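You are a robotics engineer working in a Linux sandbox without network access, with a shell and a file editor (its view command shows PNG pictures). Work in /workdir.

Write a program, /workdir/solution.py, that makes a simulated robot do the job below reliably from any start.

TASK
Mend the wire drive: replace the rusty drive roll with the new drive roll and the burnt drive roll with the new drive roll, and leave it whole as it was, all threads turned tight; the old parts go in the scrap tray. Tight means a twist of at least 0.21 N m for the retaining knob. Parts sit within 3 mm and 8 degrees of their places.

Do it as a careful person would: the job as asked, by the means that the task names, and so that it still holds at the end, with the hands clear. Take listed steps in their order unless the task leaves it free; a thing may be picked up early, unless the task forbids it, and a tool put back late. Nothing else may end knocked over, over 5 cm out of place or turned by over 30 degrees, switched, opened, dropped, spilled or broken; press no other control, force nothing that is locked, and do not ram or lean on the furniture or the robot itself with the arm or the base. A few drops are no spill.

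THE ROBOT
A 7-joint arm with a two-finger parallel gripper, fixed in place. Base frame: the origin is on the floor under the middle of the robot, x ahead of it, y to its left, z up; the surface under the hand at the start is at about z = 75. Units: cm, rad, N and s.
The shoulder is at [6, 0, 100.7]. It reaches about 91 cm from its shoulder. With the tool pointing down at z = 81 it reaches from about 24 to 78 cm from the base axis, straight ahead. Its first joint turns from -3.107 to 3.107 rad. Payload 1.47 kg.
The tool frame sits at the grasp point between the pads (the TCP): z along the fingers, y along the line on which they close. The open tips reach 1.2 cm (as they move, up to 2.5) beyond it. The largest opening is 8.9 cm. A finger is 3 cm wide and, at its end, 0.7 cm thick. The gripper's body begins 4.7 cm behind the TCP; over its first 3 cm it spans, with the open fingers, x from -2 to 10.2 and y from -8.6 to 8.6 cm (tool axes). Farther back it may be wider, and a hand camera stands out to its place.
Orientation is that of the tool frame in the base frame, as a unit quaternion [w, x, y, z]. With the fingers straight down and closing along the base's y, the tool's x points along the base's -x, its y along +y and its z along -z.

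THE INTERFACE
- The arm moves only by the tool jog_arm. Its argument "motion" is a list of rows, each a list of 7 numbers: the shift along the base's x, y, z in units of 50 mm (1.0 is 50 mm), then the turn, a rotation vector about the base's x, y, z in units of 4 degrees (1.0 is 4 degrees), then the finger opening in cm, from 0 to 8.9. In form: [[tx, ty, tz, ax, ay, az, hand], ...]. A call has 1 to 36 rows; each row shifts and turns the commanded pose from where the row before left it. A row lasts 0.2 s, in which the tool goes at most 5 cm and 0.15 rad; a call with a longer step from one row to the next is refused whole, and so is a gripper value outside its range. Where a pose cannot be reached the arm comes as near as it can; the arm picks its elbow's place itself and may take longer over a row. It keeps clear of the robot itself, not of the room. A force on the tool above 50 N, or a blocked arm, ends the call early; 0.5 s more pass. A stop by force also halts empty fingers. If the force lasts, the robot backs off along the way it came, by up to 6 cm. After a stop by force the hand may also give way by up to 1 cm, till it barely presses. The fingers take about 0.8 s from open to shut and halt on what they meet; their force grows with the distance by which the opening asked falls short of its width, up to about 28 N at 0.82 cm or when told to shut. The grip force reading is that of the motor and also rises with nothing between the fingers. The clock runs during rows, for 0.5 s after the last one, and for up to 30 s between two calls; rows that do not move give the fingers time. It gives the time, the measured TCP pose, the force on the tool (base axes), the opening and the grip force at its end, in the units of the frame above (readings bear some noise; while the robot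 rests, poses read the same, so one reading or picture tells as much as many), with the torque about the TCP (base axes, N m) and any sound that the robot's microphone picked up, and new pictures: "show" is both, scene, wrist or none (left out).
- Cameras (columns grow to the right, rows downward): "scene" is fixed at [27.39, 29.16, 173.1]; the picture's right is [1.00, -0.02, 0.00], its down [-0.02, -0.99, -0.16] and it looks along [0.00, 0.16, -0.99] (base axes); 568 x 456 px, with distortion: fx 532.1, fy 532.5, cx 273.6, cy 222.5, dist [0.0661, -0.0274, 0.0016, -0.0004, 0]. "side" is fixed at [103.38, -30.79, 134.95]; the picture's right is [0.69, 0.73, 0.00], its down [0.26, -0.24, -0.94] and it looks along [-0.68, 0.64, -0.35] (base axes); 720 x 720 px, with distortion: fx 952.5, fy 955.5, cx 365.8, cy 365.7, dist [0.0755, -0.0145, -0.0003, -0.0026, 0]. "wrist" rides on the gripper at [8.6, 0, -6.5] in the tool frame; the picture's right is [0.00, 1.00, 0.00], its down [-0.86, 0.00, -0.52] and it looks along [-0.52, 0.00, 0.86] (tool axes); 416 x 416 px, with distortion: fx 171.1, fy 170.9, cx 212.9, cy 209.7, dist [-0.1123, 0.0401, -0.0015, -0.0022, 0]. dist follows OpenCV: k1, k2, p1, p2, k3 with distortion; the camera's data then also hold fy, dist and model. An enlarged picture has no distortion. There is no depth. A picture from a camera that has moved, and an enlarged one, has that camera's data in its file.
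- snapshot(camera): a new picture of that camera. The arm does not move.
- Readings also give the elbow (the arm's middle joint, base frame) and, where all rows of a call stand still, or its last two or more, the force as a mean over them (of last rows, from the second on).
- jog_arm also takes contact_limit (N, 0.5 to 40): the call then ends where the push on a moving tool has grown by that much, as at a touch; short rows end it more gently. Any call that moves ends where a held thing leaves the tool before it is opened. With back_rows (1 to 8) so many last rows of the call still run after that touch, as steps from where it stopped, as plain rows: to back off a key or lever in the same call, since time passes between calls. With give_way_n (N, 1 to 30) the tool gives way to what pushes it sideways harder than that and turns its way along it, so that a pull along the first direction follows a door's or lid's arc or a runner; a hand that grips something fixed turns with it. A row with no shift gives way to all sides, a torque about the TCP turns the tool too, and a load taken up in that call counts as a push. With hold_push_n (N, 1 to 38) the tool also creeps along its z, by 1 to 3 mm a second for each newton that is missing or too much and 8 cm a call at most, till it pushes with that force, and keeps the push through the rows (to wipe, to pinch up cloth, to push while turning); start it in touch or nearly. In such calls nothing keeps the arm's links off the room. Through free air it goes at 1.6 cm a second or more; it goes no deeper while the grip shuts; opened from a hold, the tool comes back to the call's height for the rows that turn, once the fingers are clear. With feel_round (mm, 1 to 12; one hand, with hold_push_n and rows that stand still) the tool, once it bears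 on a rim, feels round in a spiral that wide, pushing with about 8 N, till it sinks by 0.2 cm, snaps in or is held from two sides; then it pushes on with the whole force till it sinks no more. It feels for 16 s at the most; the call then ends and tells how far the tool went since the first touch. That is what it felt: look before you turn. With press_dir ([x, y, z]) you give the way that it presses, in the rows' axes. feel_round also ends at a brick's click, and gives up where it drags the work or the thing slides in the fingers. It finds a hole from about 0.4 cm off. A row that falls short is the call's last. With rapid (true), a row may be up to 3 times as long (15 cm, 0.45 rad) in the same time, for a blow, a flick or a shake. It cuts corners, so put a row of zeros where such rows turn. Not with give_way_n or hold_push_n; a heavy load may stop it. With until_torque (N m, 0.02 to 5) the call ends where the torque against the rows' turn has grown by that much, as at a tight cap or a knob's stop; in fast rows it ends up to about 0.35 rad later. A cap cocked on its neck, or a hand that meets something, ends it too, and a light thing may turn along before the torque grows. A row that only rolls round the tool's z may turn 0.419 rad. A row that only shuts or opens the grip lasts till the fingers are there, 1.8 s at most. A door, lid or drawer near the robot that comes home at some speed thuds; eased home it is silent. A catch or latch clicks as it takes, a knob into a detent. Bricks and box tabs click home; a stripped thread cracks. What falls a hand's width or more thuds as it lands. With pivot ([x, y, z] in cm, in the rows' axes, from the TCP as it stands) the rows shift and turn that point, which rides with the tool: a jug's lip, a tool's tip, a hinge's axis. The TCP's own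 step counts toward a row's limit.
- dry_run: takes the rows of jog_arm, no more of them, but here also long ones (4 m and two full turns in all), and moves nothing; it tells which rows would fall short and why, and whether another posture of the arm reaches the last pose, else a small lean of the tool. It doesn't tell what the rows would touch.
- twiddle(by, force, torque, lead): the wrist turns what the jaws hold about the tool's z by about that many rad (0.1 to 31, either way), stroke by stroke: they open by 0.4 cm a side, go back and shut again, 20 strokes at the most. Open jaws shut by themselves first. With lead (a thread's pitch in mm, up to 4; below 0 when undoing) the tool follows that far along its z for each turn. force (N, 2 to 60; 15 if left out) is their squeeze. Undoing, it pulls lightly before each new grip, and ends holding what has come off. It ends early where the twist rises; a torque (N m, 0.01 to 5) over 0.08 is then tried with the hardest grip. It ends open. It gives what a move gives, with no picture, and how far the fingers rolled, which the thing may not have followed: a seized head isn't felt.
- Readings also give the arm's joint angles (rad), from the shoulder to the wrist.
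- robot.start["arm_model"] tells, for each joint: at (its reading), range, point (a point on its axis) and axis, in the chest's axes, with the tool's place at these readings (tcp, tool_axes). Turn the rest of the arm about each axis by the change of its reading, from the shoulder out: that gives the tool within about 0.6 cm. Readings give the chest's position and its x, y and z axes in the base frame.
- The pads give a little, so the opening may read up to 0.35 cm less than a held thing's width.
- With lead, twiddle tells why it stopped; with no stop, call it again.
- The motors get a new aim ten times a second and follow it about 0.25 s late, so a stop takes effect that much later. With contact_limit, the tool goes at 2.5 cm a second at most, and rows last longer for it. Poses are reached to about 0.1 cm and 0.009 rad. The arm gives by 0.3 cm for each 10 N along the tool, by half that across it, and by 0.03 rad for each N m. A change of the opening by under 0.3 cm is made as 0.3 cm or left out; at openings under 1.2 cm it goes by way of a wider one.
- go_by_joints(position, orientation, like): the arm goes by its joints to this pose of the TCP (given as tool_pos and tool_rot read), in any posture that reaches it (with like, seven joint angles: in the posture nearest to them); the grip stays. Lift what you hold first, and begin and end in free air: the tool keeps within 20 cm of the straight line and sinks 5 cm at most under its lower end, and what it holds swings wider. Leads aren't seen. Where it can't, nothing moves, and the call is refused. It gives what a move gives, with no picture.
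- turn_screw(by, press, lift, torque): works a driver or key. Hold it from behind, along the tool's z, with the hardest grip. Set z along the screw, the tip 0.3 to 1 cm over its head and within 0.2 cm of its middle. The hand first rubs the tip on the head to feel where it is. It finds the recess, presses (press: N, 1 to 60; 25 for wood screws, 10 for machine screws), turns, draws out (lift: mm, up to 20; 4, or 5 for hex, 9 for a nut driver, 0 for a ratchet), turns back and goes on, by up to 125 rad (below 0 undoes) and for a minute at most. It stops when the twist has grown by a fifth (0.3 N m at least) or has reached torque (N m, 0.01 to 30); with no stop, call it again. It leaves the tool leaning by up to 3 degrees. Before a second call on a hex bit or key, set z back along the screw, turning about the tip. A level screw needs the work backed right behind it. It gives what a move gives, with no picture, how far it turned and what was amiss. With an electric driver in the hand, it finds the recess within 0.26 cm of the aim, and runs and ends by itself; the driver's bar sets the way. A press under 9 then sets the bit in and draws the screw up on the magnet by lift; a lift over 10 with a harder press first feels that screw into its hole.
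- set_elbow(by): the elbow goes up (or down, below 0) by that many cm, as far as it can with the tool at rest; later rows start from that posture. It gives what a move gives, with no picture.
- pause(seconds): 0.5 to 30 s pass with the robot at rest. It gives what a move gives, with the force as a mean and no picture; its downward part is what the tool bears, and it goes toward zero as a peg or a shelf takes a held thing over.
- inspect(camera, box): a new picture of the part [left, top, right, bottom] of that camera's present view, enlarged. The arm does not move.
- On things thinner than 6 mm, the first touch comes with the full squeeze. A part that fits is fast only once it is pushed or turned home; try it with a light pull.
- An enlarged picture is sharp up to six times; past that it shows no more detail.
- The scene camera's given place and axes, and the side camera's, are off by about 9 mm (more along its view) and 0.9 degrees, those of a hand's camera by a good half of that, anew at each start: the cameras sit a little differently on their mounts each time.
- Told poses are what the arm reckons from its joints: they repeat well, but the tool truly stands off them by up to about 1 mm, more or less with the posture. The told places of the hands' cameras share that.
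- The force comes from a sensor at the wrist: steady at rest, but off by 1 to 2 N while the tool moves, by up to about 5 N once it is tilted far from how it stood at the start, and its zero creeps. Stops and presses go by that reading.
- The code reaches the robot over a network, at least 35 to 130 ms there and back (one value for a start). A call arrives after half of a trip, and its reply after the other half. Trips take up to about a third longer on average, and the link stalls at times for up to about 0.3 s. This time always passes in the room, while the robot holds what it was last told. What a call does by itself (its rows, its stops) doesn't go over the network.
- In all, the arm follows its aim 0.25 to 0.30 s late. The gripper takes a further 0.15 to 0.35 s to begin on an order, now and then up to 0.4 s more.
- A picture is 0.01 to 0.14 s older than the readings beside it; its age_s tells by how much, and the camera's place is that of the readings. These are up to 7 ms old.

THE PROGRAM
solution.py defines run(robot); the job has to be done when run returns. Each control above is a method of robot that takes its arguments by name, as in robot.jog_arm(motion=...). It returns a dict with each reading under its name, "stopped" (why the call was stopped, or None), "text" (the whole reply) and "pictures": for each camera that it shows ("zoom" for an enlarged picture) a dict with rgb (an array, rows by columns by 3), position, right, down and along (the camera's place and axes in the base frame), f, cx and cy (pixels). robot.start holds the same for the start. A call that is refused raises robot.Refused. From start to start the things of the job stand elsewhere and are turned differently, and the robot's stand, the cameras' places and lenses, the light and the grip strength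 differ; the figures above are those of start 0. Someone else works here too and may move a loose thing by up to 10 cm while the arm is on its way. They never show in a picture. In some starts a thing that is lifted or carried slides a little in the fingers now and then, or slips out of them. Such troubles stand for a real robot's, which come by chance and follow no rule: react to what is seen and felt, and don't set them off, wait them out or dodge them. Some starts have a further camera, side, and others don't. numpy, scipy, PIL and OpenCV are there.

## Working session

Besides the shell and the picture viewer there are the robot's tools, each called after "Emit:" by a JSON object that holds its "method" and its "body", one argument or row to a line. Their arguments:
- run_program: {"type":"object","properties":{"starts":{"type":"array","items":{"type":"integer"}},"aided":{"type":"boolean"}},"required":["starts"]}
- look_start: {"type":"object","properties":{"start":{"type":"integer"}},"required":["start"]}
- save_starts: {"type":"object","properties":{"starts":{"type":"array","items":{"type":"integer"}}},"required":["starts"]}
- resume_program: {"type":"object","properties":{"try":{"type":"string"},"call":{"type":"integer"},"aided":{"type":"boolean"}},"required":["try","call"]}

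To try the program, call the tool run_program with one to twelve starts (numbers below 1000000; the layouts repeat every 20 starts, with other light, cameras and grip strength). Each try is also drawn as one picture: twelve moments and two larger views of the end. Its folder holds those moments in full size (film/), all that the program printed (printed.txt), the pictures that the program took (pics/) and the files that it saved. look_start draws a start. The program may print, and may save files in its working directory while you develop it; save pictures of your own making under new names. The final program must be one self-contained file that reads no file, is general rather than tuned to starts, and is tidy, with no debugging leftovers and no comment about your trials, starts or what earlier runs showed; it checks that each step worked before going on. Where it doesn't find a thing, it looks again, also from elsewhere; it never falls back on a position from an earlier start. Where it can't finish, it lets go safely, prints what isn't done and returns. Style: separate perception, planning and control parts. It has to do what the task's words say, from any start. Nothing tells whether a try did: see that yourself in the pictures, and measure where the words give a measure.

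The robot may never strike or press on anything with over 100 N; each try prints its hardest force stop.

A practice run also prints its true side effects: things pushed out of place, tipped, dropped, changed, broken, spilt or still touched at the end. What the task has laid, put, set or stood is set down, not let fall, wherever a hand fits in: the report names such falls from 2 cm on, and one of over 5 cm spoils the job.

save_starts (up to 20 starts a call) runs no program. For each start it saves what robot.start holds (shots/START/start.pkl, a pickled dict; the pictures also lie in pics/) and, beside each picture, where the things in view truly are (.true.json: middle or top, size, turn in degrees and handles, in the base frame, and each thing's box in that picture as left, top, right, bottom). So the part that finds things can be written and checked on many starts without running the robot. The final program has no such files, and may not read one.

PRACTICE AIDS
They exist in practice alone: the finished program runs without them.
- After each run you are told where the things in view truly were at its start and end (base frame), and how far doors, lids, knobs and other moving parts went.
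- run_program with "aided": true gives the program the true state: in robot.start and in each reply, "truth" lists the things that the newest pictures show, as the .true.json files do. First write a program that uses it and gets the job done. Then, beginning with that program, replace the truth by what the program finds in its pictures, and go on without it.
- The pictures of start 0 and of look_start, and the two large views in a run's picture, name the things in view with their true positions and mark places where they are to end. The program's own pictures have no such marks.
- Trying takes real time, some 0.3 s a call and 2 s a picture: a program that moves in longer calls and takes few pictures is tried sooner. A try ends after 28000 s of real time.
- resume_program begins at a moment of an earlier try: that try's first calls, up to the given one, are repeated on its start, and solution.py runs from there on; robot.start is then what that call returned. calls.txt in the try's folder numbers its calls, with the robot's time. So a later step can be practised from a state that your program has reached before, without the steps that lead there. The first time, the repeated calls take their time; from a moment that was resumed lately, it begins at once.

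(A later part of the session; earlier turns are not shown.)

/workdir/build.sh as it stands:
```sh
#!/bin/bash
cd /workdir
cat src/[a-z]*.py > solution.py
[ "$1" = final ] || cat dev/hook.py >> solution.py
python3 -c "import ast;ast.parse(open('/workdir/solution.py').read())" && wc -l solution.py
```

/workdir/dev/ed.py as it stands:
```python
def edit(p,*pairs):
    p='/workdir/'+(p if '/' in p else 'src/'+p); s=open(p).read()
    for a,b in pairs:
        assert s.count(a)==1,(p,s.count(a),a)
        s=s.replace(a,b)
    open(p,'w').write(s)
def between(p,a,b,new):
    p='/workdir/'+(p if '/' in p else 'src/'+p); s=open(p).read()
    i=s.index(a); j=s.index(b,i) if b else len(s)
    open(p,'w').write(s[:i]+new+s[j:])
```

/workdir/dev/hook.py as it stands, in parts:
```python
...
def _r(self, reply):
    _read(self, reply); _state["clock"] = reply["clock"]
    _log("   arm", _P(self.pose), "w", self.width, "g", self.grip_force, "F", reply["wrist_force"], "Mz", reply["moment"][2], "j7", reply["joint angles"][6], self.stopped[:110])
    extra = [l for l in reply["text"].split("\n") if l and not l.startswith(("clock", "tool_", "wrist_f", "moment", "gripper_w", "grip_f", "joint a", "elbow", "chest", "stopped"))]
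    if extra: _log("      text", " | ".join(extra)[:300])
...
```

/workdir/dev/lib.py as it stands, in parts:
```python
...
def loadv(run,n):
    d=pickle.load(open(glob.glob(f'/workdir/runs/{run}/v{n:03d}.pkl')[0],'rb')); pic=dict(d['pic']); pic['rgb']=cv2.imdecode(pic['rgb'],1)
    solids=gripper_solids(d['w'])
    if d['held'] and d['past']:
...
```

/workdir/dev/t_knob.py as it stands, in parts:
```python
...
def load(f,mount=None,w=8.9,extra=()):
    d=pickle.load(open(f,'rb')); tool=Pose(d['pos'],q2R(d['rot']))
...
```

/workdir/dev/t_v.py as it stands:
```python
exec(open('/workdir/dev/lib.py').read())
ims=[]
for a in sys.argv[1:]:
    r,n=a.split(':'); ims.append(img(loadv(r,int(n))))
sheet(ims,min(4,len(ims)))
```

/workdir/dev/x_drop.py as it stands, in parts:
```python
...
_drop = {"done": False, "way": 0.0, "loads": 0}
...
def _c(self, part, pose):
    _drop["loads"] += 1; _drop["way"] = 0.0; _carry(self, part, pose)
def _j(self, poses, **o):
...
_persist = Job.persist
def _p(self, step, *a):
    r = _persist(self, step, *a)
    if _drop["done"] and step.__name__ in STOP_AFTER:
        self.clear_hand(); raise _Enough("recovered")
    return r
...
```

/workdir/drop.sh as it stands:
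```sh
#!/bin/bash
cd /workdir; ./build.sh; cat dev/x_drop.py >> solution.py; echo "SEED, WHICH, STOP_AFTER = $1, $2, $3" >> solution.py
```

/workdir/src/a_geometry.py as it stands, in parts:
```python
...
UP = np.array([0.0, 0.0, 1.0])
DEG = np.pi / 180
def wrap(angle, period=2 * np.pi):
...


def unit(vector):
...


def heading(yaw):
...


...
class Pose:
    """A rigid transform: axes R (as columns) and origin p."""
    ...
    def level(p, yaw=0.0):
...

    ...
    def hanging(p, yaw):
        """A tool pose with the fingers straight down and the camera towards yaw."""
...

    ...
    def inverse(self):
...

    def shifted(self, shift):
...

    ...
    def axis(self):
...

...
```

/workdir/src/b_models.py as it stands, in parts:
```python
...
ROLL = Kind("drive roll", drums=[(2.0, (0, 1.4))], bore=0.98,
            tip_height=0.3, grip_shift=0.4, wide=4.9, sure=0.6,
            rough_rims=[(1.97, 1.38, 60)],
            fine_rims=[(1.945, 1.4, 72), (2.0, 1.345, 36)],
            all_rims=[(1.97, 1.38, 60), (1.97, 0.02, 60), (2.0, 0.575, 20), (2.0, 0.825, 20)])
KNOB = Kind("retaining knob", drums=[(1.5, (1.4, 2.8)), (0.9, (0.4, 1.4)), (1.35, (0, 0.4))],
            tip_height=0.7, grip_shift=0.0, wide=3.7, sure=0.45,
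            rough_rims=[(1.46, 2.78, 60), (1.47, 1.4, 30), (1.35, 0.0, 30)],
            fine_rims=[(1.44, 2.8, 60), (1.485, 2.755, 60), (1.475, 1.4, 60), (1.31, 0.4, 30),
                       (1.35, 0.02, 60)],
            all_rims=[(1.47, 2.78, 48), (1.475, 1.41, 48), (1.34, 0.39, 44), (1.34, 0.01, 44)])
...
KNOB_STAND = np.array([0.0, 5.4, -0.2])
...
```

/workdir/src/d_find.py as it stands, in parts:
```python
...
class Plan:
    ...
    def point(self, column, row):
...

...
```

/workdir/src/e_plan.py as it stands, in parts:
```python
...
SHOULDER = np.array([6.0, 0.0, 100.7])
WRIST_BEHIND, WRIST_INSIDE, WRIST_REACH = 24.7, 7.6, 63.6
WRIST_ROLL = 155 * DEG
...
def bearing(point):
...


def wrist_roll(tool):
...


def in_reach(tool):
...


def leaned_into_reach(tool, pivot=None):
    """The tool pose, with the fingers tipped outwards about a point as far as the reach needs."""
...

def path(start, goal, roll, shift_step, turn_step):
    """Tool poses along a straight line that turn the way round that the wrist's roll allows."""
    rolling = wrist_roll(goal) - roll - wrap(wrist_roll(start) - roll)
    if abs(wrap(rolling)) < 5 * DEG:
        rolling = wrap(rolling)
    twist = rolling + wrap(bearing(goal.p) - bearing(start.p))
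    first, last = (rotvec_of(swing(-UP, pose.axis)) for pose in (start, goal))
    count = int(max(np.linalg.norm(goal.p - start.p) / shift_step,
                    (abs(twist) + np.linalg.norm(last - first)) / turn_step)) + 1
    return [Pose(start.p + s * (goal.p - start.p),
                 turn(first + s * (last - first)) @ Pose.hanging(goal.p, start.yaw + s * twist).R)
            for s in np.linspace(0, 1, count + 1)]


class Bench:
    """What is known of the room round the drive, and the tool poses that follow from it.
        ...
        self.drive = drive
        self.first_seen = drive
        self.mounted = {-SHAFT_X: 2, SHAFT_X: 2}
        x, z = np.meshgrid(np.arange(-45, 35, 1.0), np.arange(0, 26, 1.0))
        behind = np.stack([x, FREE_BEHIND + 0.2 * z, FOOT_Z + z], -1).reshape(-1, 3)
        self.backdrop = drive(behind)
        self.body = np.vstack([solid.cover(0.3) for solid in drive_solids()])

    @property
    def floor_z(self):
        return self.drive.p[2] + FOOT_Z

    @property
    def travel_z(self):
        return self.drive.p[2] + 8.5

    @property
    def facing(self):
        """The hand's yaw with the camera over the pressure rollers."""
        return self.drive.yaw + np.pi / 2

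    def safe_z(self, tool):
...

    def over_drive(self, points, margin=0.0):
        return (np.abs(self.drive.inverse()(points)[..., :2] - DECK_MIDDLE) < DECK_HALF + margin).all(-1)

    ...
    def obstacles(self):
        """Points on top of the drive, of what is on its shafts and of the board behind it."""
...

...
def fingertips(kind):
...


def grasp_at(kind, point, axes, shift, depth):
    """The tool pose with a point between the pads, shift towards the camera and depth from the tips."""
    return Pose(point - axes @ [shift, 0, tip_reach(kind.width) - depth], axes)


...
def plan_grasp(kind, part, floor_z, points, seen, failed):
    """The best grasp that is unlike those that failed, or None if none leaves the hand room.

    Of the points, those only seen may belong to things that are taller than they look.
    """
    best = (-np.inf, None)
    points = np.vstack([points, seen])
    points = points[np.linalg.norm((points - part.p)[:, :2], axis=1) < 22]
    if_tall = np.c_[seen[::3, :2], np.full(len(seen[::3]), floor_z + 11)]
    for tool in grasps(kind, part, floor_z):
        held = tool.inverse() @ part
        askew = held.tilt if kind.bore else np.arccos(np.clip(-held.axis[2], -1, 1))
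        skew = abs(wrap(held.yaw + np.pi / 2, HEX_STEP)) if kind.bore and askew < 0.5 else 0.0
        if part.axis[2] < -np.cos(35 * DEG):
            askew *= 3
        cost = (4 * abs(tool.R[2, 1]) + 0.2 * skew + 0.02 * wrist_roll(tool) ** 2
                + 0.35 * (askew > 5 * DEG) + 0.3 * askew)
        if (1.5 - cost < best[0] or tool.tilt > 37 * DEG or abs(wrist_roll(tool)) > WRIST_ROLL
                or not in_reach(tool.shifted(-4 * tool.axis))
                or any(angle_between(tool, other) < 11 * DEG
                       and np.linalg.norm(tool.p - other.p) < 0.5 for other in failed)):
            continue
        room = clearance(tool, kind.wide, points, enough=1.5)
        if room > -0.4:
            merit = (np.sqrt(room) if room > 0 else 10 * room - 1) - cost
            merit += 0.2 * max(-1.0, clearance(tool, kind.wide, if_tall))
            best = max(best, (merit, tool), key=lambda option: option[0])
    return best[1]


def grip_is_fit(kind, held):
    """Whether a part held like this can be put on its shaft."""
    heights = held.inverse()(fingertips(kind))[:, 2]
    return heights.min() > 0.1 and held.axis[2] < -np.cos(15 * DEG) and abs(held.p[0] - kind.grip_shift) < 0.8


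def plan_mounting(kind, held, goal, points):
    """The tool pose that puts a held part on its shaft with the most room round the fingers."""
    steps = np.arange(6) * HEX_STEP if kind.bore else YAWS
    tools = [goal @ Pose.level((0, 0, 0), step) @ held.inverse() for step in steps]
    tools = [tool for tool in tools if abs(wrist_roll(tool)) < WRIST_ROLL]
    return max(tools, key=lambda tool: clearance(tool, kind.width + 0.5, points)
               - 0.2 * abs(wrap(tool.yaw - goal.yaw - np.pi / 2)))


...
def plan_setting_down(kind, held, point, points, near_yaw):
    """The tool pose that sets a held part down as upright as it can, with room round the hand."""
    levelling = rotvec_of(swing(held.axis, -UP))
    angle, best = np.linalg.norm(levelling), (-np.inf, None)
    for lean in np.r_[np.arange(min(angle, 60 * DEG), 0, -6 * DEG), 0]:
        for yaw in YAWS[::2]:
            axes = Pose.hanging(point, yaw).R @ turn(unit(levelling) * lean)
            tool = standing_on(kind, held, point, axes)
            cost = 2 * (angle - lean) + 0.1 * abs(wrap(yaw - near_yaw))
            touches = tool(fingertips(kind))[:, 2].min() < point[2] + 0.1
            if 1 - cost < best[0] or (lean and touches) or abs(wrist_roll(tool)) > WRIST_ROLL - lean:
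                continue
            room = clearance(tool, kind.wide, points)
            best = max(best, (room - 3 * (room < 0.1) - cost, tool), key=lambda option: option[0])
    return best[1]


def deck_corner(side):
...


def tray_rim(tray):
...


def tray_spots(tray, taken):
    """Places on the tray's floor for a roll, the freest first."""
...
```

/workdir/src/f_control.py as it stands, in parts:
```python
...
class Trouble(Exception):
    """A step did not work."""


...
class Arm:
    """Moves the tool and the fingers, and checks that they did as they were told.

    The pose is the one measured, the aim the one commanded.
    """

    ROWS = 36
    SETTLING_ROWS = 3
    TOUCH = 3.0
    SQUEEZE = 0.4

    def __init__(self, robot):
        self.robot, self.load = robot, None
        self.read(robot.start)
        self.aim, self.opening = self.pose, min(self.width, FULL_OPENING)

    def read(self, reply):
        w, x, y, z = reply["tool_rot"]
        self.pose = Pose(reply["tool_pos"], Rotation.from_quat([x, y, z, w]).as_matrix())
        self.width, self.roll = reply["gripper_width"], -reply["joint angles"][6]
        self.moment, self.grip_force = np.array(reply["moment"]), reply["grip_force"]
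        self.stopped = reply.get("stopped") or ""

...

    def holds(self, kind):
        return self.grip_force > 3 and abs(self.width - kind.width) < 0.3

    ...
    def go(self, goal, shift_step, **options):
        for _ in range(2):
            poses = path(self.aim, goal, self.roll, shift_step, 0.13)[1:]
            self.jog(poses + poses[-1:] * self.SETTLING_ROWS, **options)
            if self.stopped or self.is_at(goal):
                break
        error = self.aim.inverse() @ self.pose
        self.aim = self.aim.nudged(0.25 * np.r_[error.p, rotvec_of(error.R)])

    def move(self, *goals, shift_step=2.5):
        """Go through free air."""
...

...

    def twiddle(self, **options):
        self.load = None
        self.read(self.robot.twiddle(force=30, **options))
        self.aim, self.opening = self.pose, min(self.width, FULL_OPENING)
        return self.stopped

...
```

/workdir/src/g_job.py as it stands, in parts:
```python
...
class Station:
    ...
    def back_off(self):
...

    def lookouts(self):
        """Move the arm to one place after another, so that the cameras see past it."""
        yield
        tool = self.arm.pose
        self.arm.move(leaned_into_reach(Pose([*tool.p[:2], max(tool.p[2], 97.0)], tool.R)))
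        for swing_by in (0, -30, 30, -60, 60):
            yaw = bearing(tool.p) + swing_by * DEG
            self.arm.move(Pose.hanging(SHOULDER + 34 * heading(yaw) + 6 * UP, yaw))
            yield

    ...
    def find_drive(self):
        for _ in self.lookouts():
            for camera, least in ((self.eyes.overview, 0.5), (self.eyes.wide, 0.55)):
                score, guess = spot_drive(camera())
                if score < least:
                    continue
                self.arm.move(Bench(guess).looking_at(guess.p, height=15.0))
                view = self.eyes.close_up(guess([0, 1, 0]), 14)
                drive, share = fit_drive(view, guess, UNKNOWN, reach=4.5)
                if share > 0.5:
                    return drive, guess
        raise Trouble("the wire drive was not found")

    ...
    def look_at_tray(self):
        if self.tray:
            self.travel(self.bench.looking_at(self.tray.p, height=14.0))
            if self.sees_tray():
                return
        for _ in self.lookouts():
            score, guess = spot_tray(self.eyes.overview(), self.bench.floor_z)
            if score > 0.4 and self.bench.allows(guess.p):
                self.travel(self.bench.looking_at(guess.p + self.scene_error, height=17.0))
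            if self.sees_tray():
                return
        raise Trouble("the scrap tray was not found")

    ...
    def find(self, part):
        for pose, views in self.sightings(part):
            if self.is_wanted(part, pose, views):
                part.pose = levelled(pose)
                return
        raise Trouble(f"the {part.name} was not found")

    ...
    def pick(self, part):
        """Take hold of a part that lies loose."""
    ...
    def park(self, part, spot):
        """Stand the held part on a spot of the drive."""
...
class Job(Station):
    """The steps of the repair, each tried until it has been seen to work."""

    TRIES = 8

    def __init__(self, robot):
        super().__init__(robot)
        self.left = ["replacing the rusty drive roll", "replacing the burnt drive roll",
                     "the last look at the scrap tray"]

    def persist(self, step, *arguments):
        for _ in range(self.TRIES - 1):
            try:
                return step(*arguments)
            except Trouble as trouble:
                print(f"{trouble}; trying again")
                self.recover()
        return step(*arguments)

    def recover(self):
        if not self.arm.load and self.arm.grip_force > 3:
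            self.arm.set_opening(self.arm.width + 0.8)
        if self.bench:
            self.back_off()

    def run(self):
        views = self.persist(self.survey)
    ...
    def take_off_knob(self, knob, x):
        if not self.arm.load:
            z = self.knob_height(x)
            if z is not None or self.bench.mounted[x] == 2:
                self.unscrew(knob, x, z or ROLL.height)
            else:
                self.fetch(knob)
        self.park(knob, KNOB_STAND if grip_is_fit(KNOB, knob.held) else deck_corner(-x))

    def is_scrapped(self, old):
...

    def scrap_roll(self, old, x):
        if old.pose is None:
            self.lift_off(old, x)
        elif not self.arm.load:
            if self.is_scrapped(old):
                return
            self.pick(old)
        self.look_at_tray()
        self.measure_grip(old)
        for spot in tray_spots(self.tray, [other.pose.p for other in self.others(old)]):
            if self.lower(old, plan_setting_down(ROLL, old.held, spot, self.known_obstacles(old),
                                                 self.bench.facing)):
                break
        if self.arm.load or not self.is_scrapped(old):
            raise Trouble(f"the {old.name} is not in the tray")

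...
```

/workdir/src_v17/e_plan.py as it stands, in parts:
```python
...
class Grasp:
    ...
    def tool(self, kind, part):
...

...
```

```bash
cd /workdir && L(){ grep -v "text\|fit_drive" runs/$1/log.txt | cut -c1-160; }; L 021_start1 | grep -v "   arm" | grep -A14 -m1 "knob needs a new" | tail -12;  L 021_start1 | grep -v "   arm\|fit_part" | grep -A10 -m1 "fingers met"; echo ==7; L 021_start7 | grep -A200 -m1 "DROP" | grep -v "   arm" | head -16; L 021_start7 | grep -B22 -A12 -m1 "hand met"; echo ==8; grep -B6 -m1 "fell short" runs/021_start8/log.txt | cut -c1-420
```

```text
 610.8    fit_part v85 [22.29 62.28 82.71 y0.1 t0.3] 0.23 0.0s
 610.8    fit_part v85 [22.28 62.29 82.84 y0.1 t0.0] 0.25 0.0s
 610.8    fit_part v85 [22.29 62.29 82.95 y0.1 t0.4] 0.33 0.0s
 610.8    fit_part v85 [22.28 62.28 83.26 y0.1 t0.3] 0.27 0.0s
 610.8    fit_part v85 [22.29 62.28 83.61 y0.1 t0.3] 0.15 0.0s
 610.8 > find retaining knob
 613.8    spot_rounds v86 0.50@(21.8,57.9,77.7) 0.49@(17.7,57.5,77.7) 0.1s
 613.8    spot_rounds v86 0.80@(18.4,58.9,82.7) 0.62@(18.2,62.5,82.7) 0.1s
 613.8    fit_standing v87 [18.46 58.91 80.05 y-0.2 t1.9] 0.85 0.1s
 613.8    is_black v87 True[0.46 0.46 0.45] 0.0s
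 613.8 > pick retaining knob
 613.8    plan_grasp v87 [18.46 58.91 83.25 y40.0 t0.0] held [0.00 0.00 3.20 y40.2 t0.0] room 1.31 0.2s
the fingers met something beside the drive roll; trying again
 391.2 > mount_roll new drive roll -4.2
 394.5 > find new drive roll
 398.3    spot_rounds v39 0.87@(3.8,67.9,76.4) 0.47@(3.4,64.0,76.4) 0.1s
 398.3    spot_rounds v39 0.45@(3.4,68.5,81.4) 0.37@(0.4,68.9,81.4) 0.1s
 398.3    fit_standing v40 [3.76 67.93 75.05 y12.4 t0.7] 1.00 0.1s
 398.3    roll_state v40 new[1.02 1.   0.98] 0.0s
 398.3 > pick new drive roll
 408.5    raised_points v45 2504 2.8s
 408.5    plan_grasp v45 [3.51 68.23 77.78 y-50.0 t0.0] held [0.40 0.00 2.73 y-62.4 t0.0] room 0.13 1.0s
 433.4 > line_up new drive roll -4.2 0.0 3.2
==7
 288.8 DROP rusty drive roll [44.09 46.75 86.59 y0.2 t0.5]
dropping rusty drive roll [12.69 -0.66 5.92 y-0.1 t0.6]
the rusty drive roll slipped out of the fingers; trying again
 291.0 > scrap_roll rusty drive roll -4.2
 291.0 > look_at_tray
 292.3    spot_tray v20 [48.96 51.10 74.90 y2.0 t0.0] 0.92 0.1s
 292.3 > find rusty drive roll
 295.7    spot_changes v21 (v10) (46.6,35.4) (59.7,35.4) (38.2,40.6) (62.4,40.6) (43.9,41.3) (43.6,46.9) (48.1,48.1) (61.2,48.1) (34.4,52.6) (59.7,56.1) (57.4,5
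 305.0    fallen? drive roll v22 [48.04, 47.74, 76.4]
 305.0    fit_fallen v26 [46.89 45.78 78.05 y30.3 t71.0] 0.23 11.4s
 325.9    fallen? drive roll v27 [43.23, 46.5, 76.4]
 325.9    fit_fallen v31 [44.17 46.38 76.44 y28.5 t51.3] 0.86 11.2s
 325.9 > pick rusty drive roll
 346.4    raised_points v36 2280 2.6s
 346.4    plan_grasp v36 [43.03 46.36 78.41 y1.0 t0.0] held [1.15 0.00 1.97 y-27.5 t51.3] room -0.07 0.2s
 360.1    fit_part v37 [44.36 46.45 76.71 y30.9 t51.2] 0.73 0.0s
 346.4    arm [43.67 43.81 94.83 y90.3 t0.2] w 8.87 g 0.0 F [0.5, 0.2, 0.1] Mz -0.01 j7 -0.585 
 346.4    raised_points v36 2280 2.6s
 346.4    plan_grasp v36 [43.03 46.36 78.41 y1.0 t0.0] held [1.15 0.00 1.97 y-27.5 t51.3] room -0.07 0.2s
 350.8    arm [43.61 43.83 94.82 y90.3 t0.1] w 4.87 g 0.1 F [0.5, 0.1, 0.2] Mz -0.01 j7 -0.581 
 354.4    arm [43.06 46.32 89.22 y0.9 t0.3] w 4.87 g 0.1 F [0.6, 0.1, 0.3] Mz -0.01 j7 0.956 
 360.1    arm [43.02 46.40 82.36 y1.0 t0.3] w 4.87 g 0.0 F [0.5, 0.1, 0.3] Mz 0.0 j7 0.972 
 360.1    fit_part v37 [44.36 46.45 76.71 y30.9 t51.2] 0.73 0.0s
 362.8    arm [43.21 46.50 80.31 y1.0 t0.3] w 4.87 g 0.1 F [0.7, 0.1, 0.2] Mz -0.01 j7 0.976 
 365.8    arm [43.22 46.44 78.66 y1.0 t0.3] w 4.87 g 0.1 F [0.6, 0.1, 0.4] Mz -0.01 j7 0.979 
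 367.4    arm [43.21 46.44 78.66 y1.0 t0.3] w 3.97 g 19.0 F [0.6, 0.2, 0.4] Mz -0.01 j7 0.979 
 367.4 > look_at_tray
 369.2    arm [43.19 46.48 81.17 y1.0 t0.3] w 3.97 g 18.5 F [0.6, 0.3, -0.8] Mz -0.01 j7 0.974 
 372.2    arm [43.28 46.41 89.07 y0.9 t0.3] w 3.97 g 18.3 F [0.6, 0.2, -0.8] Mz -0.01 j7 0.953 
 376.0    arm [48.99 46.11 89.11 y90.3 t0.2] w 3.97 g 18.6 F [0.6, 0.2, -0.6] Mz 0.0 j7 -0.586 
 376.0    spot_tray v38 [49.10 51.13 74.90 y2.0 t0.0] 0.92 0.1s
 376.0    fit_held v39 [1.17 -0.02 2.04 y-28.3 t51.3] 0.74 1.2s
 376.0    plan_setting_down v39 [48.79 53.40 78.71 y34.1 t19.6] part [49.00 54.03 76.46 y57.7 t35.7] room 0.84 0.1s
 376.0 > lower rusty drive roll 
 380.7    arm [50.65 52.54 89.13 y35.7 t14.4] w 3.97 g 18.9 F [0.5, 0.0, -0.5] Mz 0.02 j7 0.218 
 387.1    arm [48.82 53.39 81.62 y35.3 t14.9] w 3.97 g 18.8 F [0.5, 0.2, -0.7] Mz 0.02 j7 0.239 
 389.1    arm [48.67 53.21 81.09 y34.6 t16.9] w 3.97 g 18.2 F [0.7, 0.1, -0.8] Mz 0.01 j7 0.251 
 390.7    arm [48.56 52.96 81.01 y34.5 t17.0] w 3.97 g 19.0 F [0.5, 0.1, -0.8] Mz 0.02 j7 0.253 
the hand met something on its way; trying again
 392.5    arm [49.22 52.96 83.44 y34.9 t14.9] w 3.97 g 18.6 F [0.4, 0.1, -0.6] Mz 0.02 j7 0.222 
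 394.9    arm [50.70 52.33 89.15 y35.6 t14.2] w 3.97 g 18.1 F [0.4, 0.0, -0.8] Mz 0.01 j7 0.202 
 394.9 > scrap_roll rusty drive roll -4.2
 394.9 > look_at_tray
 396.2    arm [50.69 52.31 89.12 y35.7 t14.3] w 3.97 g 18.9 F [0.5, -0.2, -0.7] Mz 0.01 j7 0.194 
 399.4    arm [49.05 46.14 89.15 y90.3 t0.2] w 3.97 g 18.6 F [0.5, 0.1, -0.5] Mz 0.0 j7 -0.625 
 399.4    spot_tray v40 [49.13 51.19 74.90 y2.0 t0.0] 0.92 0.1s
 399.4    fit_held v41 [1.12 -0.00 2.09 y-24.8 t51.7] 0.77 0.2s
 399.4    plan_setting_down v41 [48.87 53.51 78.75 y34.1 t19.9] part [49.03 54.09 76.45 y54.2 t35.7] room 1.27 0.1s
 399.4 > lower rusty drive roll 
 403.1    arm [50.79 52.76 89.15 y36.0 t14.6] w 3.97 g 18.7 F [0.4, -0.1, -0.7] Mz 0.01 j7 0.185 
 409.5    arm [48.97 53.52 81.57 y35.5 t15.1] w 3.97 g 19.2 F [0.4, -0.1, -0.7] Mz 0.0 j7 0.211 
==8
1431.5    fallen? drive roll v356 [30.93, 44.92, 76.31]
1431.5    fit_fallen v360 [33.15 43.77 76.58 y39.2 t78.3] 0.15 10.0s
1442.8    arm [27.71 45.62 89.11 y89.6 t0.2] w 8.87 g 0.1 F [0.1, -0.4, -0.1] Mz -0.02 j7 0.227 
1442.8       text out of reach, approached as far as the arm can: row 3 (row 3: joint 1 at its end (1 is at the shoulder); short by 2.3 cm and 0.0 rad) | joints allow a turn about the tool's z of: [2.793, -3.316]
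1443.6    arm [27.72 45.63 89.11 y89.7 t0.2] w 8.87 g 0.1 F [-0.2, -0.2, -0.1] Mz -0.03 j7 0.225 
1443.6       text out of reach, approached as far as the arm can: row 1 (row 1: joint 1 at its end (1 is at the shoulder); short by 2.3 cm and 0.0 rad) | joints allow a turn about the tool's z of: [2.793, -3.316]
the arm fell short (out of reach); trying again
```

```bash
cd /workdir && grep -B4 -m1 "hand met" runs/021_start7/log.txt | cut -c1-420; tail -3 runs/021_start8/calls.txt | cut -c1-200; grep -n "^ *1[01][0-9]\b" runs/021_start7/calls.txt | cut -c1-90 | head -20; L(){ grep -v "text\|fit_drive" runs/$1/log.txt | cut -c1-160; }; L 021_start1 | grep -v "   arm\|fit_part" | grep -B8 "knob needs a new" | tail -9; python3 dev/t_v.py 021_start1:30 021_start1:31 021_start1:36 021_start1:39 021_start7:27 021_start7:37 021_start7:39 021_start3:30
```

```text
 389.1    arm [48.67 53.21 81.09 y34.6 t16.9] w 3.97 g 18.2 F [0.7, 0.1, -0.8] Mz 0.01 j7 0.251 
 389.1       text mean force: [0.51, 0.06, -0.79] | joints allow a turn about the tool's z of: [2.793, -3.316]
 390.7    arm [48.56 52.96 81.01 y34.5 t17.0] w 3.97 g 19.0 F [0.5, 0.1, -0.8] Mz 0.02 j7 0.253 
 390.7       text mean force: [0.6, 0.18, -0.81] | joints allow a turn about the tool's z of: [2.793, -3.316]
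the hand met something on its way; trying again
709 1446.1 s jog_arm
710 1446.9 s jog_arm
711 1449.3 s jog_arm
100:100 360.2 s inspect
101:101 362.8 s jog_arm
102:102 365.8 s jog_arm
103:103 367.4 s jog_arm
104:104 369.2 s jog_arm
105:105 372.2 s jog_arm
106:106 376.0 s jog_arm
107:107 376.0 s snapshot
108:108 376.2 s inspect
109:109 380.7 s jog_arm
110:110 387.1 s jog_arm
111:111 389.1 s jog_arm
112:112 390.7 s jog_arm
113:113 392.5 s jog_arm
114:114 394.9 s jog_arm
115:115 396.2 s jog_arm
116:116 399.4 s jog_arm
117:117 399.5 s snapshot
118:118 399.6 s inspect
119:119 403.1 s jog_arm
1204.8 > pick retaining knob
1204.8    plan_grasp v136 [26.64 67.84 84.08 y60.0 t12.0] held [-1.04 -0.00 3.31 y62.3 t12.0] room 0.38 0.3s
1232.5 > line_up retaining knob 4.2 2.15 1.0500000000000003
1232.5 > park retaining knob 
1232.5    plan_setting_down v137 [34.22 59.25 83.34 y130.0 t11.9] part [34.48 58.92 79.96 y72.0 t0.0] room 1.03 0.0s
1243.1    fit_held v139 [-1.09 -0.02 3.28 y51.3 t10.6] 0.54 0.8s
1243.1    plan_setting_down v139 [34.26 59.32 83.36 y130.0 t10.6] part [34.49 58.89 79.93 y78.7 t0.0] room 0.99 0.0s
1243.1 > lower retaining knob 
the retaining knob needs a new grip; trying again
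```

View /workdir/pics/t.png

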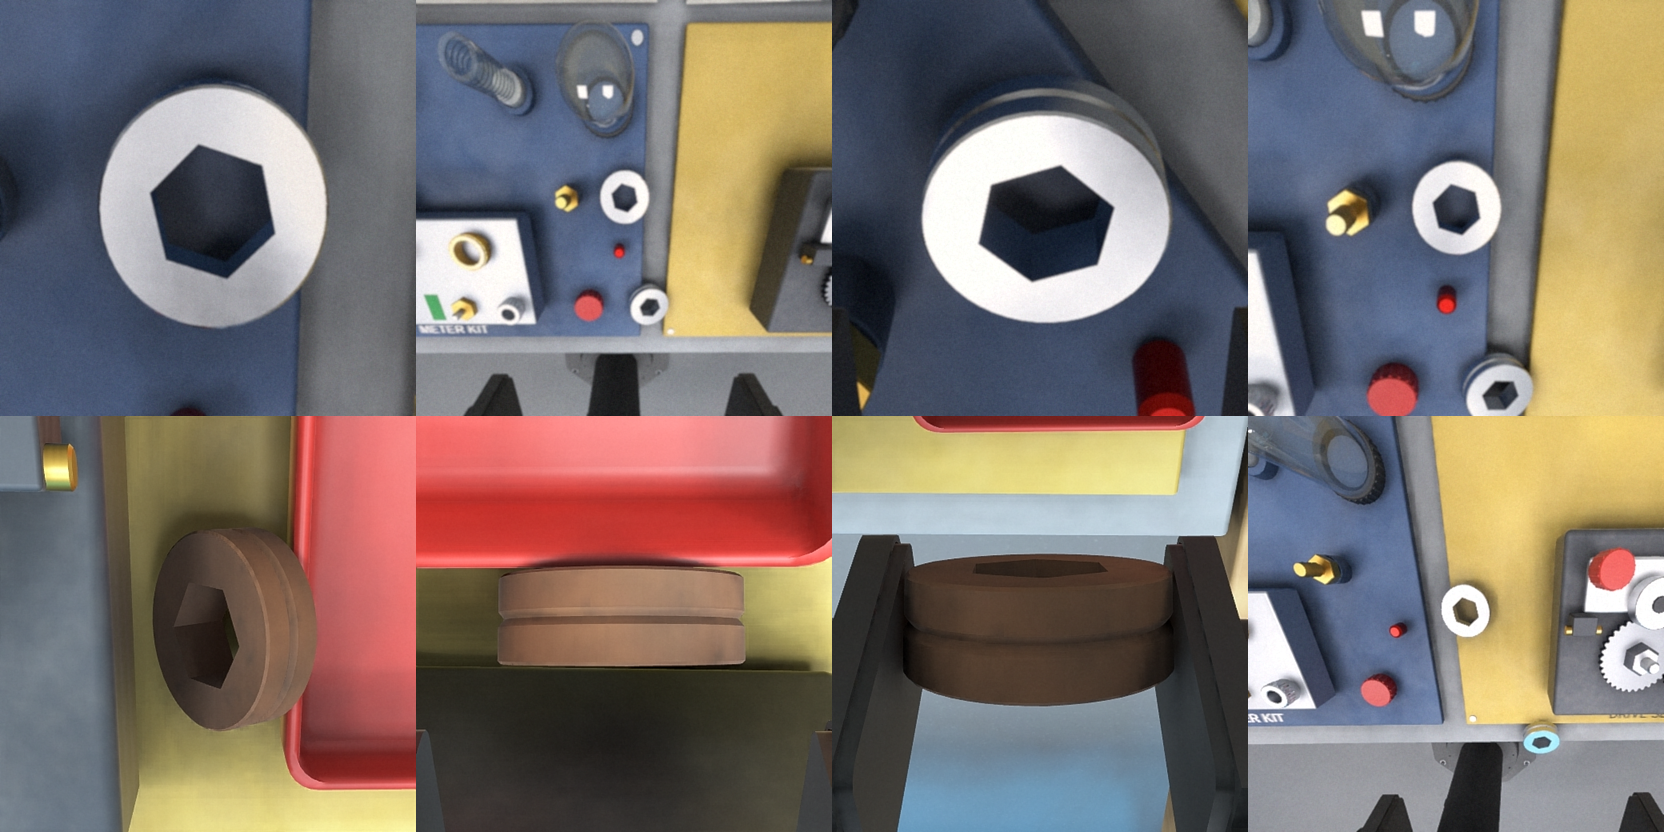

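```bash
cd /workdir && cat > /tmp/t.py <<'E'
exec(open('/workdir/dev/lib.py').read())
def wd(tool):
    flange = tool.p - WRIST_BEHIND * tool.axis
    out = heading(bearing(flange))
    wrist = flange - WRIST_INSIDE * unit(out - tool.axis * (out @ tool.axis))
    return np.linalg.norm(wrist - SHOULDER)
v=loadv('021_start7',39); held=Pose(*v.d['held'][1:]); print(held.p, held.tilt/DEG)
held=Pose([1.17,-.02,2.04],held.R)
tray=Pose.level([49.1,51.13,74.9],2*DEG)
b=Bench(v.drive); pts=np.vstack([b.obstacles(),tray_rim(tray)])
t=plan_setting_down(ROLL,held,tray_spots(tray,[])[0],pts,b.facing); print(t.p,t.tilt/DEG,t.axis,[round(wd(t.shifted(z*UP)),2) for z in (0,1,2,3)], wrist_roll(t)/DEG)
l=leaned_into_reach(t.shifted(3*UP)); print(l.tilt/DEG,wd(l))
import pickle
s=pickle.load(open('/workdir/shots/7/start.pkl','rb')); print(json.dumps(s['arm_model'])[:1500])
E
python3 /tmp/t.py
```

```text
[1.15475389 0.00712718 1.94503693] 51.44502957724951
[48.78577153 53.40439347 78.72176244] 19.709958562075574 [-0.33655852 -0.02172372 -0.94141194] [np.float64(67.01), np.float64(67.06), np.float64(67.13), np.float64(67.22)] -17.234259424326826
15.117562929259892 63.29334961703757
{"at": [1.19468, -0.61401, -0.588, 2.06123, -0.32585, 1.60797, -2.45899], "range": [[-3.05433, 3.05433], [-2.02458, 2.05949], [-3.05433, 3.05433], [-0.05236, 3.15905], [-3.05433, 3.05433], [-1.65806, 3.10669], [-3.05433, 3.05433]], "point": [[6.0, 0.0, 0.0], [6.0, 0.0, 0.0], [-0.2, -15.7, 23.95], [3.82, -13.45, 26.46], [31.71, 6.05, 35.1], [31.71, 6.05, 35.1], [37.62, 10.85, 25.41]], "axis": [[0.0, 0.0, 1.0], [-0.9301, 0.3673, 0.0], [-0.2117, -0.5359, 0.8173], [-0.6074, 0.7273, 0.3196], [0.7751, 0.6306, 0.038], [-0.6311, 0.7757, -0.0002], [0.0008, 0.0003, -1.0]], "slides": [false, false, false, false, false, false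, false], "tcp": [37.63, 10.85, 10.43], "tool_axes": [[-1.0, -0.0004, -0.0008], [-0.0004, 1.0, 0.0003], [0.0008, 0.0003, -1.0]]}
```

```bash
cd /workdir && cat > /tmp/e3.py <<'E'
exec(open('/workdir/dev/ed.py').read())
edit('b_models.py',("wide=4.9","wide=4.8"))
between('e_plan.py','def grip_is_fit(','def plan_mounting(','')
edit('e_plan.py',
("def grasp_at(", '''def grip_is_fit(kind, held):
    """Whether a part held like this can be put on its shaft; a knob is also turned in that grip."""
    lean, offset = (4 * DEG, 0.3) if kind is KNOB else (15 * DEG, 0.8)
    return (held.inverse()(fingertips(kind))[:, 2].min() > 0.1 and held.axis[2] < -np.cos(lean)
            and abs(held.p[0] - kind.grip_shift) < offset)


def grasp_at('''),
("+ 0.35 * (askew > 5 * DEG) + 0.3 * askew)", "+ (0.35 if kind.bore else 0.7) * (askew > 3 * DEG) + 0.3 * askew)"),
("    def over_drive(self", '''    def knob_spot(self, x):
        """Where a shaft's knob waits: far from the bench's edge, if the upright hand gets there."""
        tool = Pose.hanging(self.drive(KNOB_STAND + 7.5 * UP), self.facing)
        return KNOB_STAND if in_reach(tool) else deck_corner(-x)

    def over_drive(self'''),
("""            cost = 2 * (angle - lean) + 0.1 * abs(wrap(yaw - near_yaw))
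            touches = tool(fingertips(kind))[:, 2].min() < point[2] + 0.1
            if 1 - cost < best[0] or (lean and touches) or abs(wrist_roll(tool)) > WRIST_ROLL - lean:
                continue
""", """            askew = np.arccos(np.clip((tool @ held).axis[2], -1, 1))
            cost = 2 * askew + 0.1 * abs(wrap(yaw - near_yaw))
            awkward = (tool(fingertips(kind))[:, 2].min() < point[2] + 0.1
                       or not in_reach(tool.shifted(1.0 * UP)))
            if (1 - cost < best[0] or (lean and awkward)
                    or abs(wrist_roll(tool)) > WRIST_ROLL - lean):
                continue
"""),
)
edit('f_control.py',
('''    """A step did not work."""
''','''    """A step did not work; the cost is what that takes from the tries that are left for it."""

    cost = 1


class NotFound(Trouble):
    """A whole search has been in vain."""

    cost = 3
'''),
("    def twiddle(self", '''    def raise_elbow(self):
        """Undo the sideways drift of the elbow that uses up the joints' ranges."""
        self.read(self.robot.set_elbow(by=30))
        self.aim = self.pose

    def twiddle(self'''))
edit('g_job.py',
('raise Trouble("the wire drive was not found")','raise NotFound("the wire drive was not found")'),
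('raise Trouble("the scrap tray was not found")','raise NotFound("the scrap tray was not found")'),
('raise Trouble(f"the {part.name} was not found")','raise NotFound(f"the {part.name} was not found")'),
("TRIES = 8","TRIES = 9"),
("""        for _ in range(self.TRIES - 1):
            try:
                return step(*arguments)
            except Trouble as trouble:
                print(f"{trouble}; trying again")
                self.recover()
        return step(*arguments)
""","""        tries = self.TRIES
        while True:
            try:
                return step(*arguments)
            except Trouble as trouble:
                tries -= trouble.cost
                if tries <= 0:
                    raise
                print(f"{trouble}; trying again")
            self.recover()
"""),
("""        if self.bench:
            self.back_off()

    def run(""","""        self.arm.raise_elbow()
        if self.bench:
            self.back_off()

    def run("""),
("self.park(knob, KNOB_STAND if grip_is_fit(KNOB, knob.held) else deck_corner(-x))",
 "straight = grip_is_fit(KNOB, knob.held)\n        self.park(knob, self.bench.knob_spot(x) if straight else deck_corner(-x))"),
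("""            if self.is_scrapped(old):
                return
            self.pick(old)
""","""            if self.is_scrapped(old):
                if not old.fallen:
                    return
                old.fallen = False
            self.pick(old)
"""),
)
edit('dev/hook.py',('"j7", reply["joint angles"][6]','"j", *[round(reply["joint angles"][i], 2) for i in (0, 2, 6)]'))
E
python3 /tmp/e3.py && cat > solution.py <<'E'
def run(robot):
    print(robot.start["joint angles"], robot.start["elbow"], robot.start["tool_pos"])
    for by in (30, 30, 30):
        try:
            r = robot.set_elbow(by=by); print(r["clock"], r["joint angles"], r["elbow"], r["tool_pos"], r["stopped"], r["text"][-300:])
        except robot.Refused as e: print("refused", e)
E
```

```text
(no output)
```

Emit:
{"method": "resume_program", "body": {
  "try": "021_start8",
  "call": 706
}}

```text
start 8: the program ran to its end; ended at 1446 s after 3 calls; force stops 0; side effects: wd worn on the floor; wd worn was dropped, not set down; picture: runs/022_start8/film.png
truly, at the start (base frame, cm): new drive roll middle [0.3, 42.9, 75.5], turned 170.0 degrees; new drive roll middle [1.9, 56.3, 75.7], turned -125.0 degrees; retaining knob middle [12.3, 52.3, 83.6], turned 0.0 degrees; retaining knob middle [20.7, 52.3, 83.6], turned 0.0 degrees; rusty drive roll middle [12.3, 52.3, 81.5], turned 0.0 degrees; burnt drive roll middle [20.7, 52.3, 81.5], turned 0.0 degrees; scrap tray top [34.1, 56.0, 75.4], turned 0.0 degrees; wire drive middle [16.5, 56.5, 79.8], turned 0.0 degrees; tube cover middle [-7.5, 64.0, 80.1], turned 0.0 degrees; red float middle [-6.7, 53.5, 75.9], turned 0.0 degrees; wire drive leaflet middle [18.5, 79.2, 87.3], turned 0.0 degrees; scrap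 tray middle [34.1, 56.0, 76.2], turned 0.0 degrees; red valve knob middle [-9.8, 48.0, 75.9], turned 0.0 degrees; hose tail middle [-10.7, 58.0, 77.5], turned 0.0 degrees; flow tube middle [-14.0, 64.8, 79.2], turned 0.0 degrees
truly, at the end (base frame, cm): new drive roll middle [0.3, 42.9, 75.5], turned 170.0 degrees; new drive roll middle [1.9, 56.3, 75.7], turned -125.0 degrees; retaining knob middle [16.5, 57.6, 82.1], turned -158.0 degrees; retaining knob middle [20.7, 52.3, 83.6], turned 0.0 degrees; rusty drive roll middle [20.9, 48.0, 0.7], turned 44.0 degrees; burnt drive roll middle [20.7, 52.3, 81.5], turned 0.0 degrees; scrap tray top [34.1, 56.0, 75.4], turned 0.0 degrees; wire drive middle [16.5, 56.5, 79.8], turned 0.0 degrees; scrap tray middle [34.1, 56.0, 76.2], turned 0.0 degrees; bracket top middle [49.2, 44.5, 76.3], turned 90.0 degrees; bracket web middle [49.2, 59.0, 78.1], turned 90.0 degrees; bracket foot middle [58.2, 48.5, 76.3], turned 90.0 degrees; wire drive leaflet middle [18.5, 79.2, 87.3], turned 0.0 degrees; bracket rib middle [58.2, 63.5, 78.1], turned 0.0 degrees; red float middle [-6.7, 53.5, 75.9], turned 0.0 degrees; red valve knob middle [-9.8, 48.0, 75.9], turned 0.0 degrees
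[3.061, -0.963, -1.59, 1.943, -1.002, 1.346, 0.225] [30.51, 3.32, 117.29] [27.72, 45.66, 89.12]
1444.6 [3.061, -0.934, -1.606, 1.946, -0.977, 1.323, 0.213] [29.98, 3.3, 118.0] [27.72, 45.65, 89.13] None 05, 0.0, -0.02]
gripper_width: 8.87
grip_force: 0.0
joint angles: [3.061, -0.934, -1.606, 1.946, -0.977, 1.323, 0.213]
elbow: [29.98, 3.3, 118.0]
out of reach, approached as far as the arm can: row 1
chest position: [-0.01, 0.0, 100.69]
chest axes: [[1.0, 0.0, 0.0], [0.0, 1.0, 0.0], [0.0, 0.0, 1.0]]
1445.5 [3.061, -0.935, -1.606, 1.946, -0.977, 1.323, 0.213] [30.0, 3.29, 117.91] [27.72, 45.66, 89.12] None  -0.01, -0.02]
gripper_width: 8.87
grip_force: 0.1
joint angles: [3.061, -0.935, -1.606, 1.946, -0.977, 1.323, 0.213]
elbow: [30.0, 3.29, 117.91]
out of reach, approached as far as the arm can: row 1
chest position: [-0.01, 0.0, 100.69]
chest axes: [[1.0, 0.0, 0.0], [0.0, 1.0, 0.0], [0.0, 0.0, 1.0]]
1446.4 [3.061, -0.935, -1.606, 1.946, -0.977, 1.323, 0.213] [29.99, 3.3, 118.01] [27.72, 45.66, 89.12] None  -0.01, -0.03]
gripper_width: 8.87
grip_force: 0.1
joint angles: [3.061, -0.935, -1.606, 1.946, -0.977, 1.323, 0.213]
elbow: [29.99, 3.3, 118.01]
out of reach, approached as far as the arm can: row 1
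chest position: [-0.01, 0.0, 100.69]
chest axes: [[1.0, 0.0, 0.0], [0.0, 1.0, 0.0], [0.0, 0.0, 1.0]]
```

```bash
cd /workdir && cat > /tmp/e4.py <<'E'
exec(open('/workdir/dev/ed.py').read())
between('f_control.py','    def raise_elbow(','    def twiddle(','''    def unwind(self):
        """Change to the posture with the elbow up, near the robot and high over the bench."""
        goal = lookout(bearing(self.pose.p))
        self.move(goal)
        x, y, z, w = Rotation.from_matrix(goal.R).as_quat()
        self.read(self.robot.go_by_joints(position=goal.p.tolist(), orientation=[w, x, y, z],
                                          like=[goal.yaw, *self.UPRIGHT]))
        self.aim = self.pose

''')
edit('f_control.py',
("    SQUEEZE = 0.4\n","    SQUEEZE = 0.4\n    UPRIGHT = [-0.4, 0.0, 1.5, 0.0, 1.3, 0.0]\n"),
('''        self.width, self.roll = reply["gripper_width"], -reply["joint angles"][6]
''','''        self.width, self.joints = reply["gripper_width"], reply["joint angles"]
'''),
("path(self.aim, goal, self.roll,","path(self.aim, goal, -self.joints[6],"),
("    def holds(self, kind):",'''    @property
    def wound_up(self):
        """Whether the first joint has drifted far off the tool's bearing, towards its stop."""
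        return abs(self.joints[0]) > 2.6

    def holds(self, kind):'''))
edit('e_plan.py',("def path(",'''def lookout(yaw):
    """A tool pose near the robot, from where the hand's camera overlooks the bench."""
    return Pose.hanging(SHOULDER + 34 * heading(yaw) + 6 * UP, yaw)


def path('''))
edit('g_job.py',("""            yaw = bearing(tool.p) + swing_by * DEG
            self.arm.move(Pose.hanging(SHOULDER + 34 * heading(yaw) + 6 * UP, yaw))
""","""            self.arm.move(lookout(bearing(tool.p) + swing_by * DEG))
"""),
("        self.arm.raise_elbow()\n",""),
("""            self.back_off()

    def run(""","""            self.back_off()
        if self.arm.wound_up:
            self.arm.unwind()

    def run("""))
E
python3 /tmp/e4.py && ./build.sh final && cat >> solution.py <<'E'
def run(robot):
    arm = Arm(robot); print(arm.joints, arm.pose.p)
    mv = arm.move
    def m(*a, **k):
        try: mv(*a, **k)
        finally: print(arm.joints, arm.pose.p)
    arm.move = m
    arm.unwind(); print(arm.joints, arm.pose.p)
    arm.move(Pose.hanging([27.7,45.6,92],np.pi/2))
E
```

```text
1953 solution.py
```

Emit:
{"method": "resume_program", "body": {
  "try": "021_start8",
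  "call": 706
}}

```text
start 8: the program ran to its end; ended at 1452 s after 3 calls; force stops 0; side effects: wd worn on the floor; wd worn was dropped, not set down; picture: runs/023_start8/film.png
truly, at the start (base frame, cm): new drive roll middle [0.3, 42.9, 75.5], turned 170.0 degrees; new drive roll middle [1.9, 56.3, 75.7], turned -125.0 degrees; retaining knob middle [12.3, 52.3, 83.6], turned 0.0 degrees; retaining knob middle [20.7, 52.3, 83.6], turned 0.0 degrees; rusty drive roll middle [12.3, 52.3, 81.5], turned 0.0 degrees; burnt drive roll middle [20.7, 52.3, 81.5], turned 0.0 degrees; scrap tray top [34.1, 56.0, 75.4], turned 0.0 degrees; wire drive middle [16.5, 56.5, 79.8], turned 0.0 degrees; tube cover middle [-7.5, 64.0, 80.1], turned 0.0 degrees; red float middle [-6.7, 53.5, 75.9], turned 0.0 degrees; wire drive leaflet middle [18.5, 79.2, 87.3], turned 0.0 degrees; scrap tray middle [34.1, 56.0, 76.2], turned 0.0 degrees; red valve knob middle [-9.8, 48.0, 75.9], turned 0.0 degrees; hose tail middle [-10.7, 58.0, 77.5], turned 0.0 degrees; flow tube middle [-14.0, 64.8, 79.2], turned 0.0 degrees
truly, at the end (base frame, cm): new drive roll middle [0.3, 42.9, 75.5], turned 170.0 degrees; new drive roll middle [1.9, 56.3, 75.7], turned -125.0 degrees; retaining knob middle [16.5, 57.6, 82.1], turned -158.0 degrees; retaining knob middle [20.7, 52.3, 83.6], turned 0.0 degrees; burnt drive roll middle [20.7, 52.3, 81.5], turned 0.0 degrees; scrap tray top [34.1, 56.0, 75.4], turned 0.0 degrees; wire drive middle [16.5, 56.5, 79.8], turned 0.0 degrees; scrap tray middle [34.1, 56.0, 76.2], turned 0.0 degrees; bracket top middle [49.2, 44.5, 76.3], turned 90.0 degrees; bracket web middle [49.2, 59.0, 78.1], turned 90.0 degrees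; bracket foot middle [58.2, 48.5, 76.3], turned 90.0 degrees; wire drive leaflet middle [18.5, 79.2, 87.3], turned 0.0 degrees; bracket rib middle [58.2, 63.5, 78.1], turned 0.0 degrees; red float middle [-6.7, 53.5, 75.9], turned 0.0 degrees; red valve knob middle [-9.8, 48.0, 75.9], turned 0.0 degrees; tube cover middle [-7.5, 64.0, 80.1], turned 0.0 degrees
[3.061, -0.963, -1.59, 1.943, -1.002, 1.346, 0.225] [27.72 45.66 89.12]
[2.461, -0.923, -0.834, 2.152, -0.635, 1.684, 0.661] [ 20.58  30.64 106.71]
[1.093, -0.469, 0.028, 2.201, 0.01, 1.412, -0.012] [ 20.61  30.75 106.69]
[1.103, 0.164, 0.024, 1.979, -0.003, 1.002, -0.442] [27.7  45.58 91.98]
```

```bash
cd /workdir && python3 - <<'E'
exec(open('/workdir/dev/ed.py').read())
edit('f_control.py',('''"""Whether the first joint has drifted far off the tool's bearing, towards its stop."""
        return abs(self.joints[0]) > 2.6''','''"""Whether the elbow has drifted so far that a joint is near its stop."""
        return np.abs(self.joints[0:5:2]).max() > 2.6'''))
edit('dev/x_drop.py',('''    if _drop["done"] and step.__name__ in STOP_AFTER:''','''    if (_drop["done"] or _drop["loads"] >= _drop["which"]) and step.__name__ in STOP_AFTER:'''),
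("    _drop[\"loads\"] += 1; _drop[\"way\"] = 0.0; _carry","    _drop[\"loads\"] = _drop.get(\"step\", 0); _drop[\"way\"] = 0.0; _carry"),
("    r = _persist(self, step, *a)\n","    _drop[\"step\"] = {\"take_off_knob\": 1, \"scrap_roll\": 2, \"mount_roll\": 3, \"mount_knob\": 4}.get(step.__name__, 0)\n    r = _persist(self, step, *a)\n"))
E
./drop.sh 1 "[2,3]" '("scrap_roll","mount_roll")'
```

```text
2021 solution.py
```

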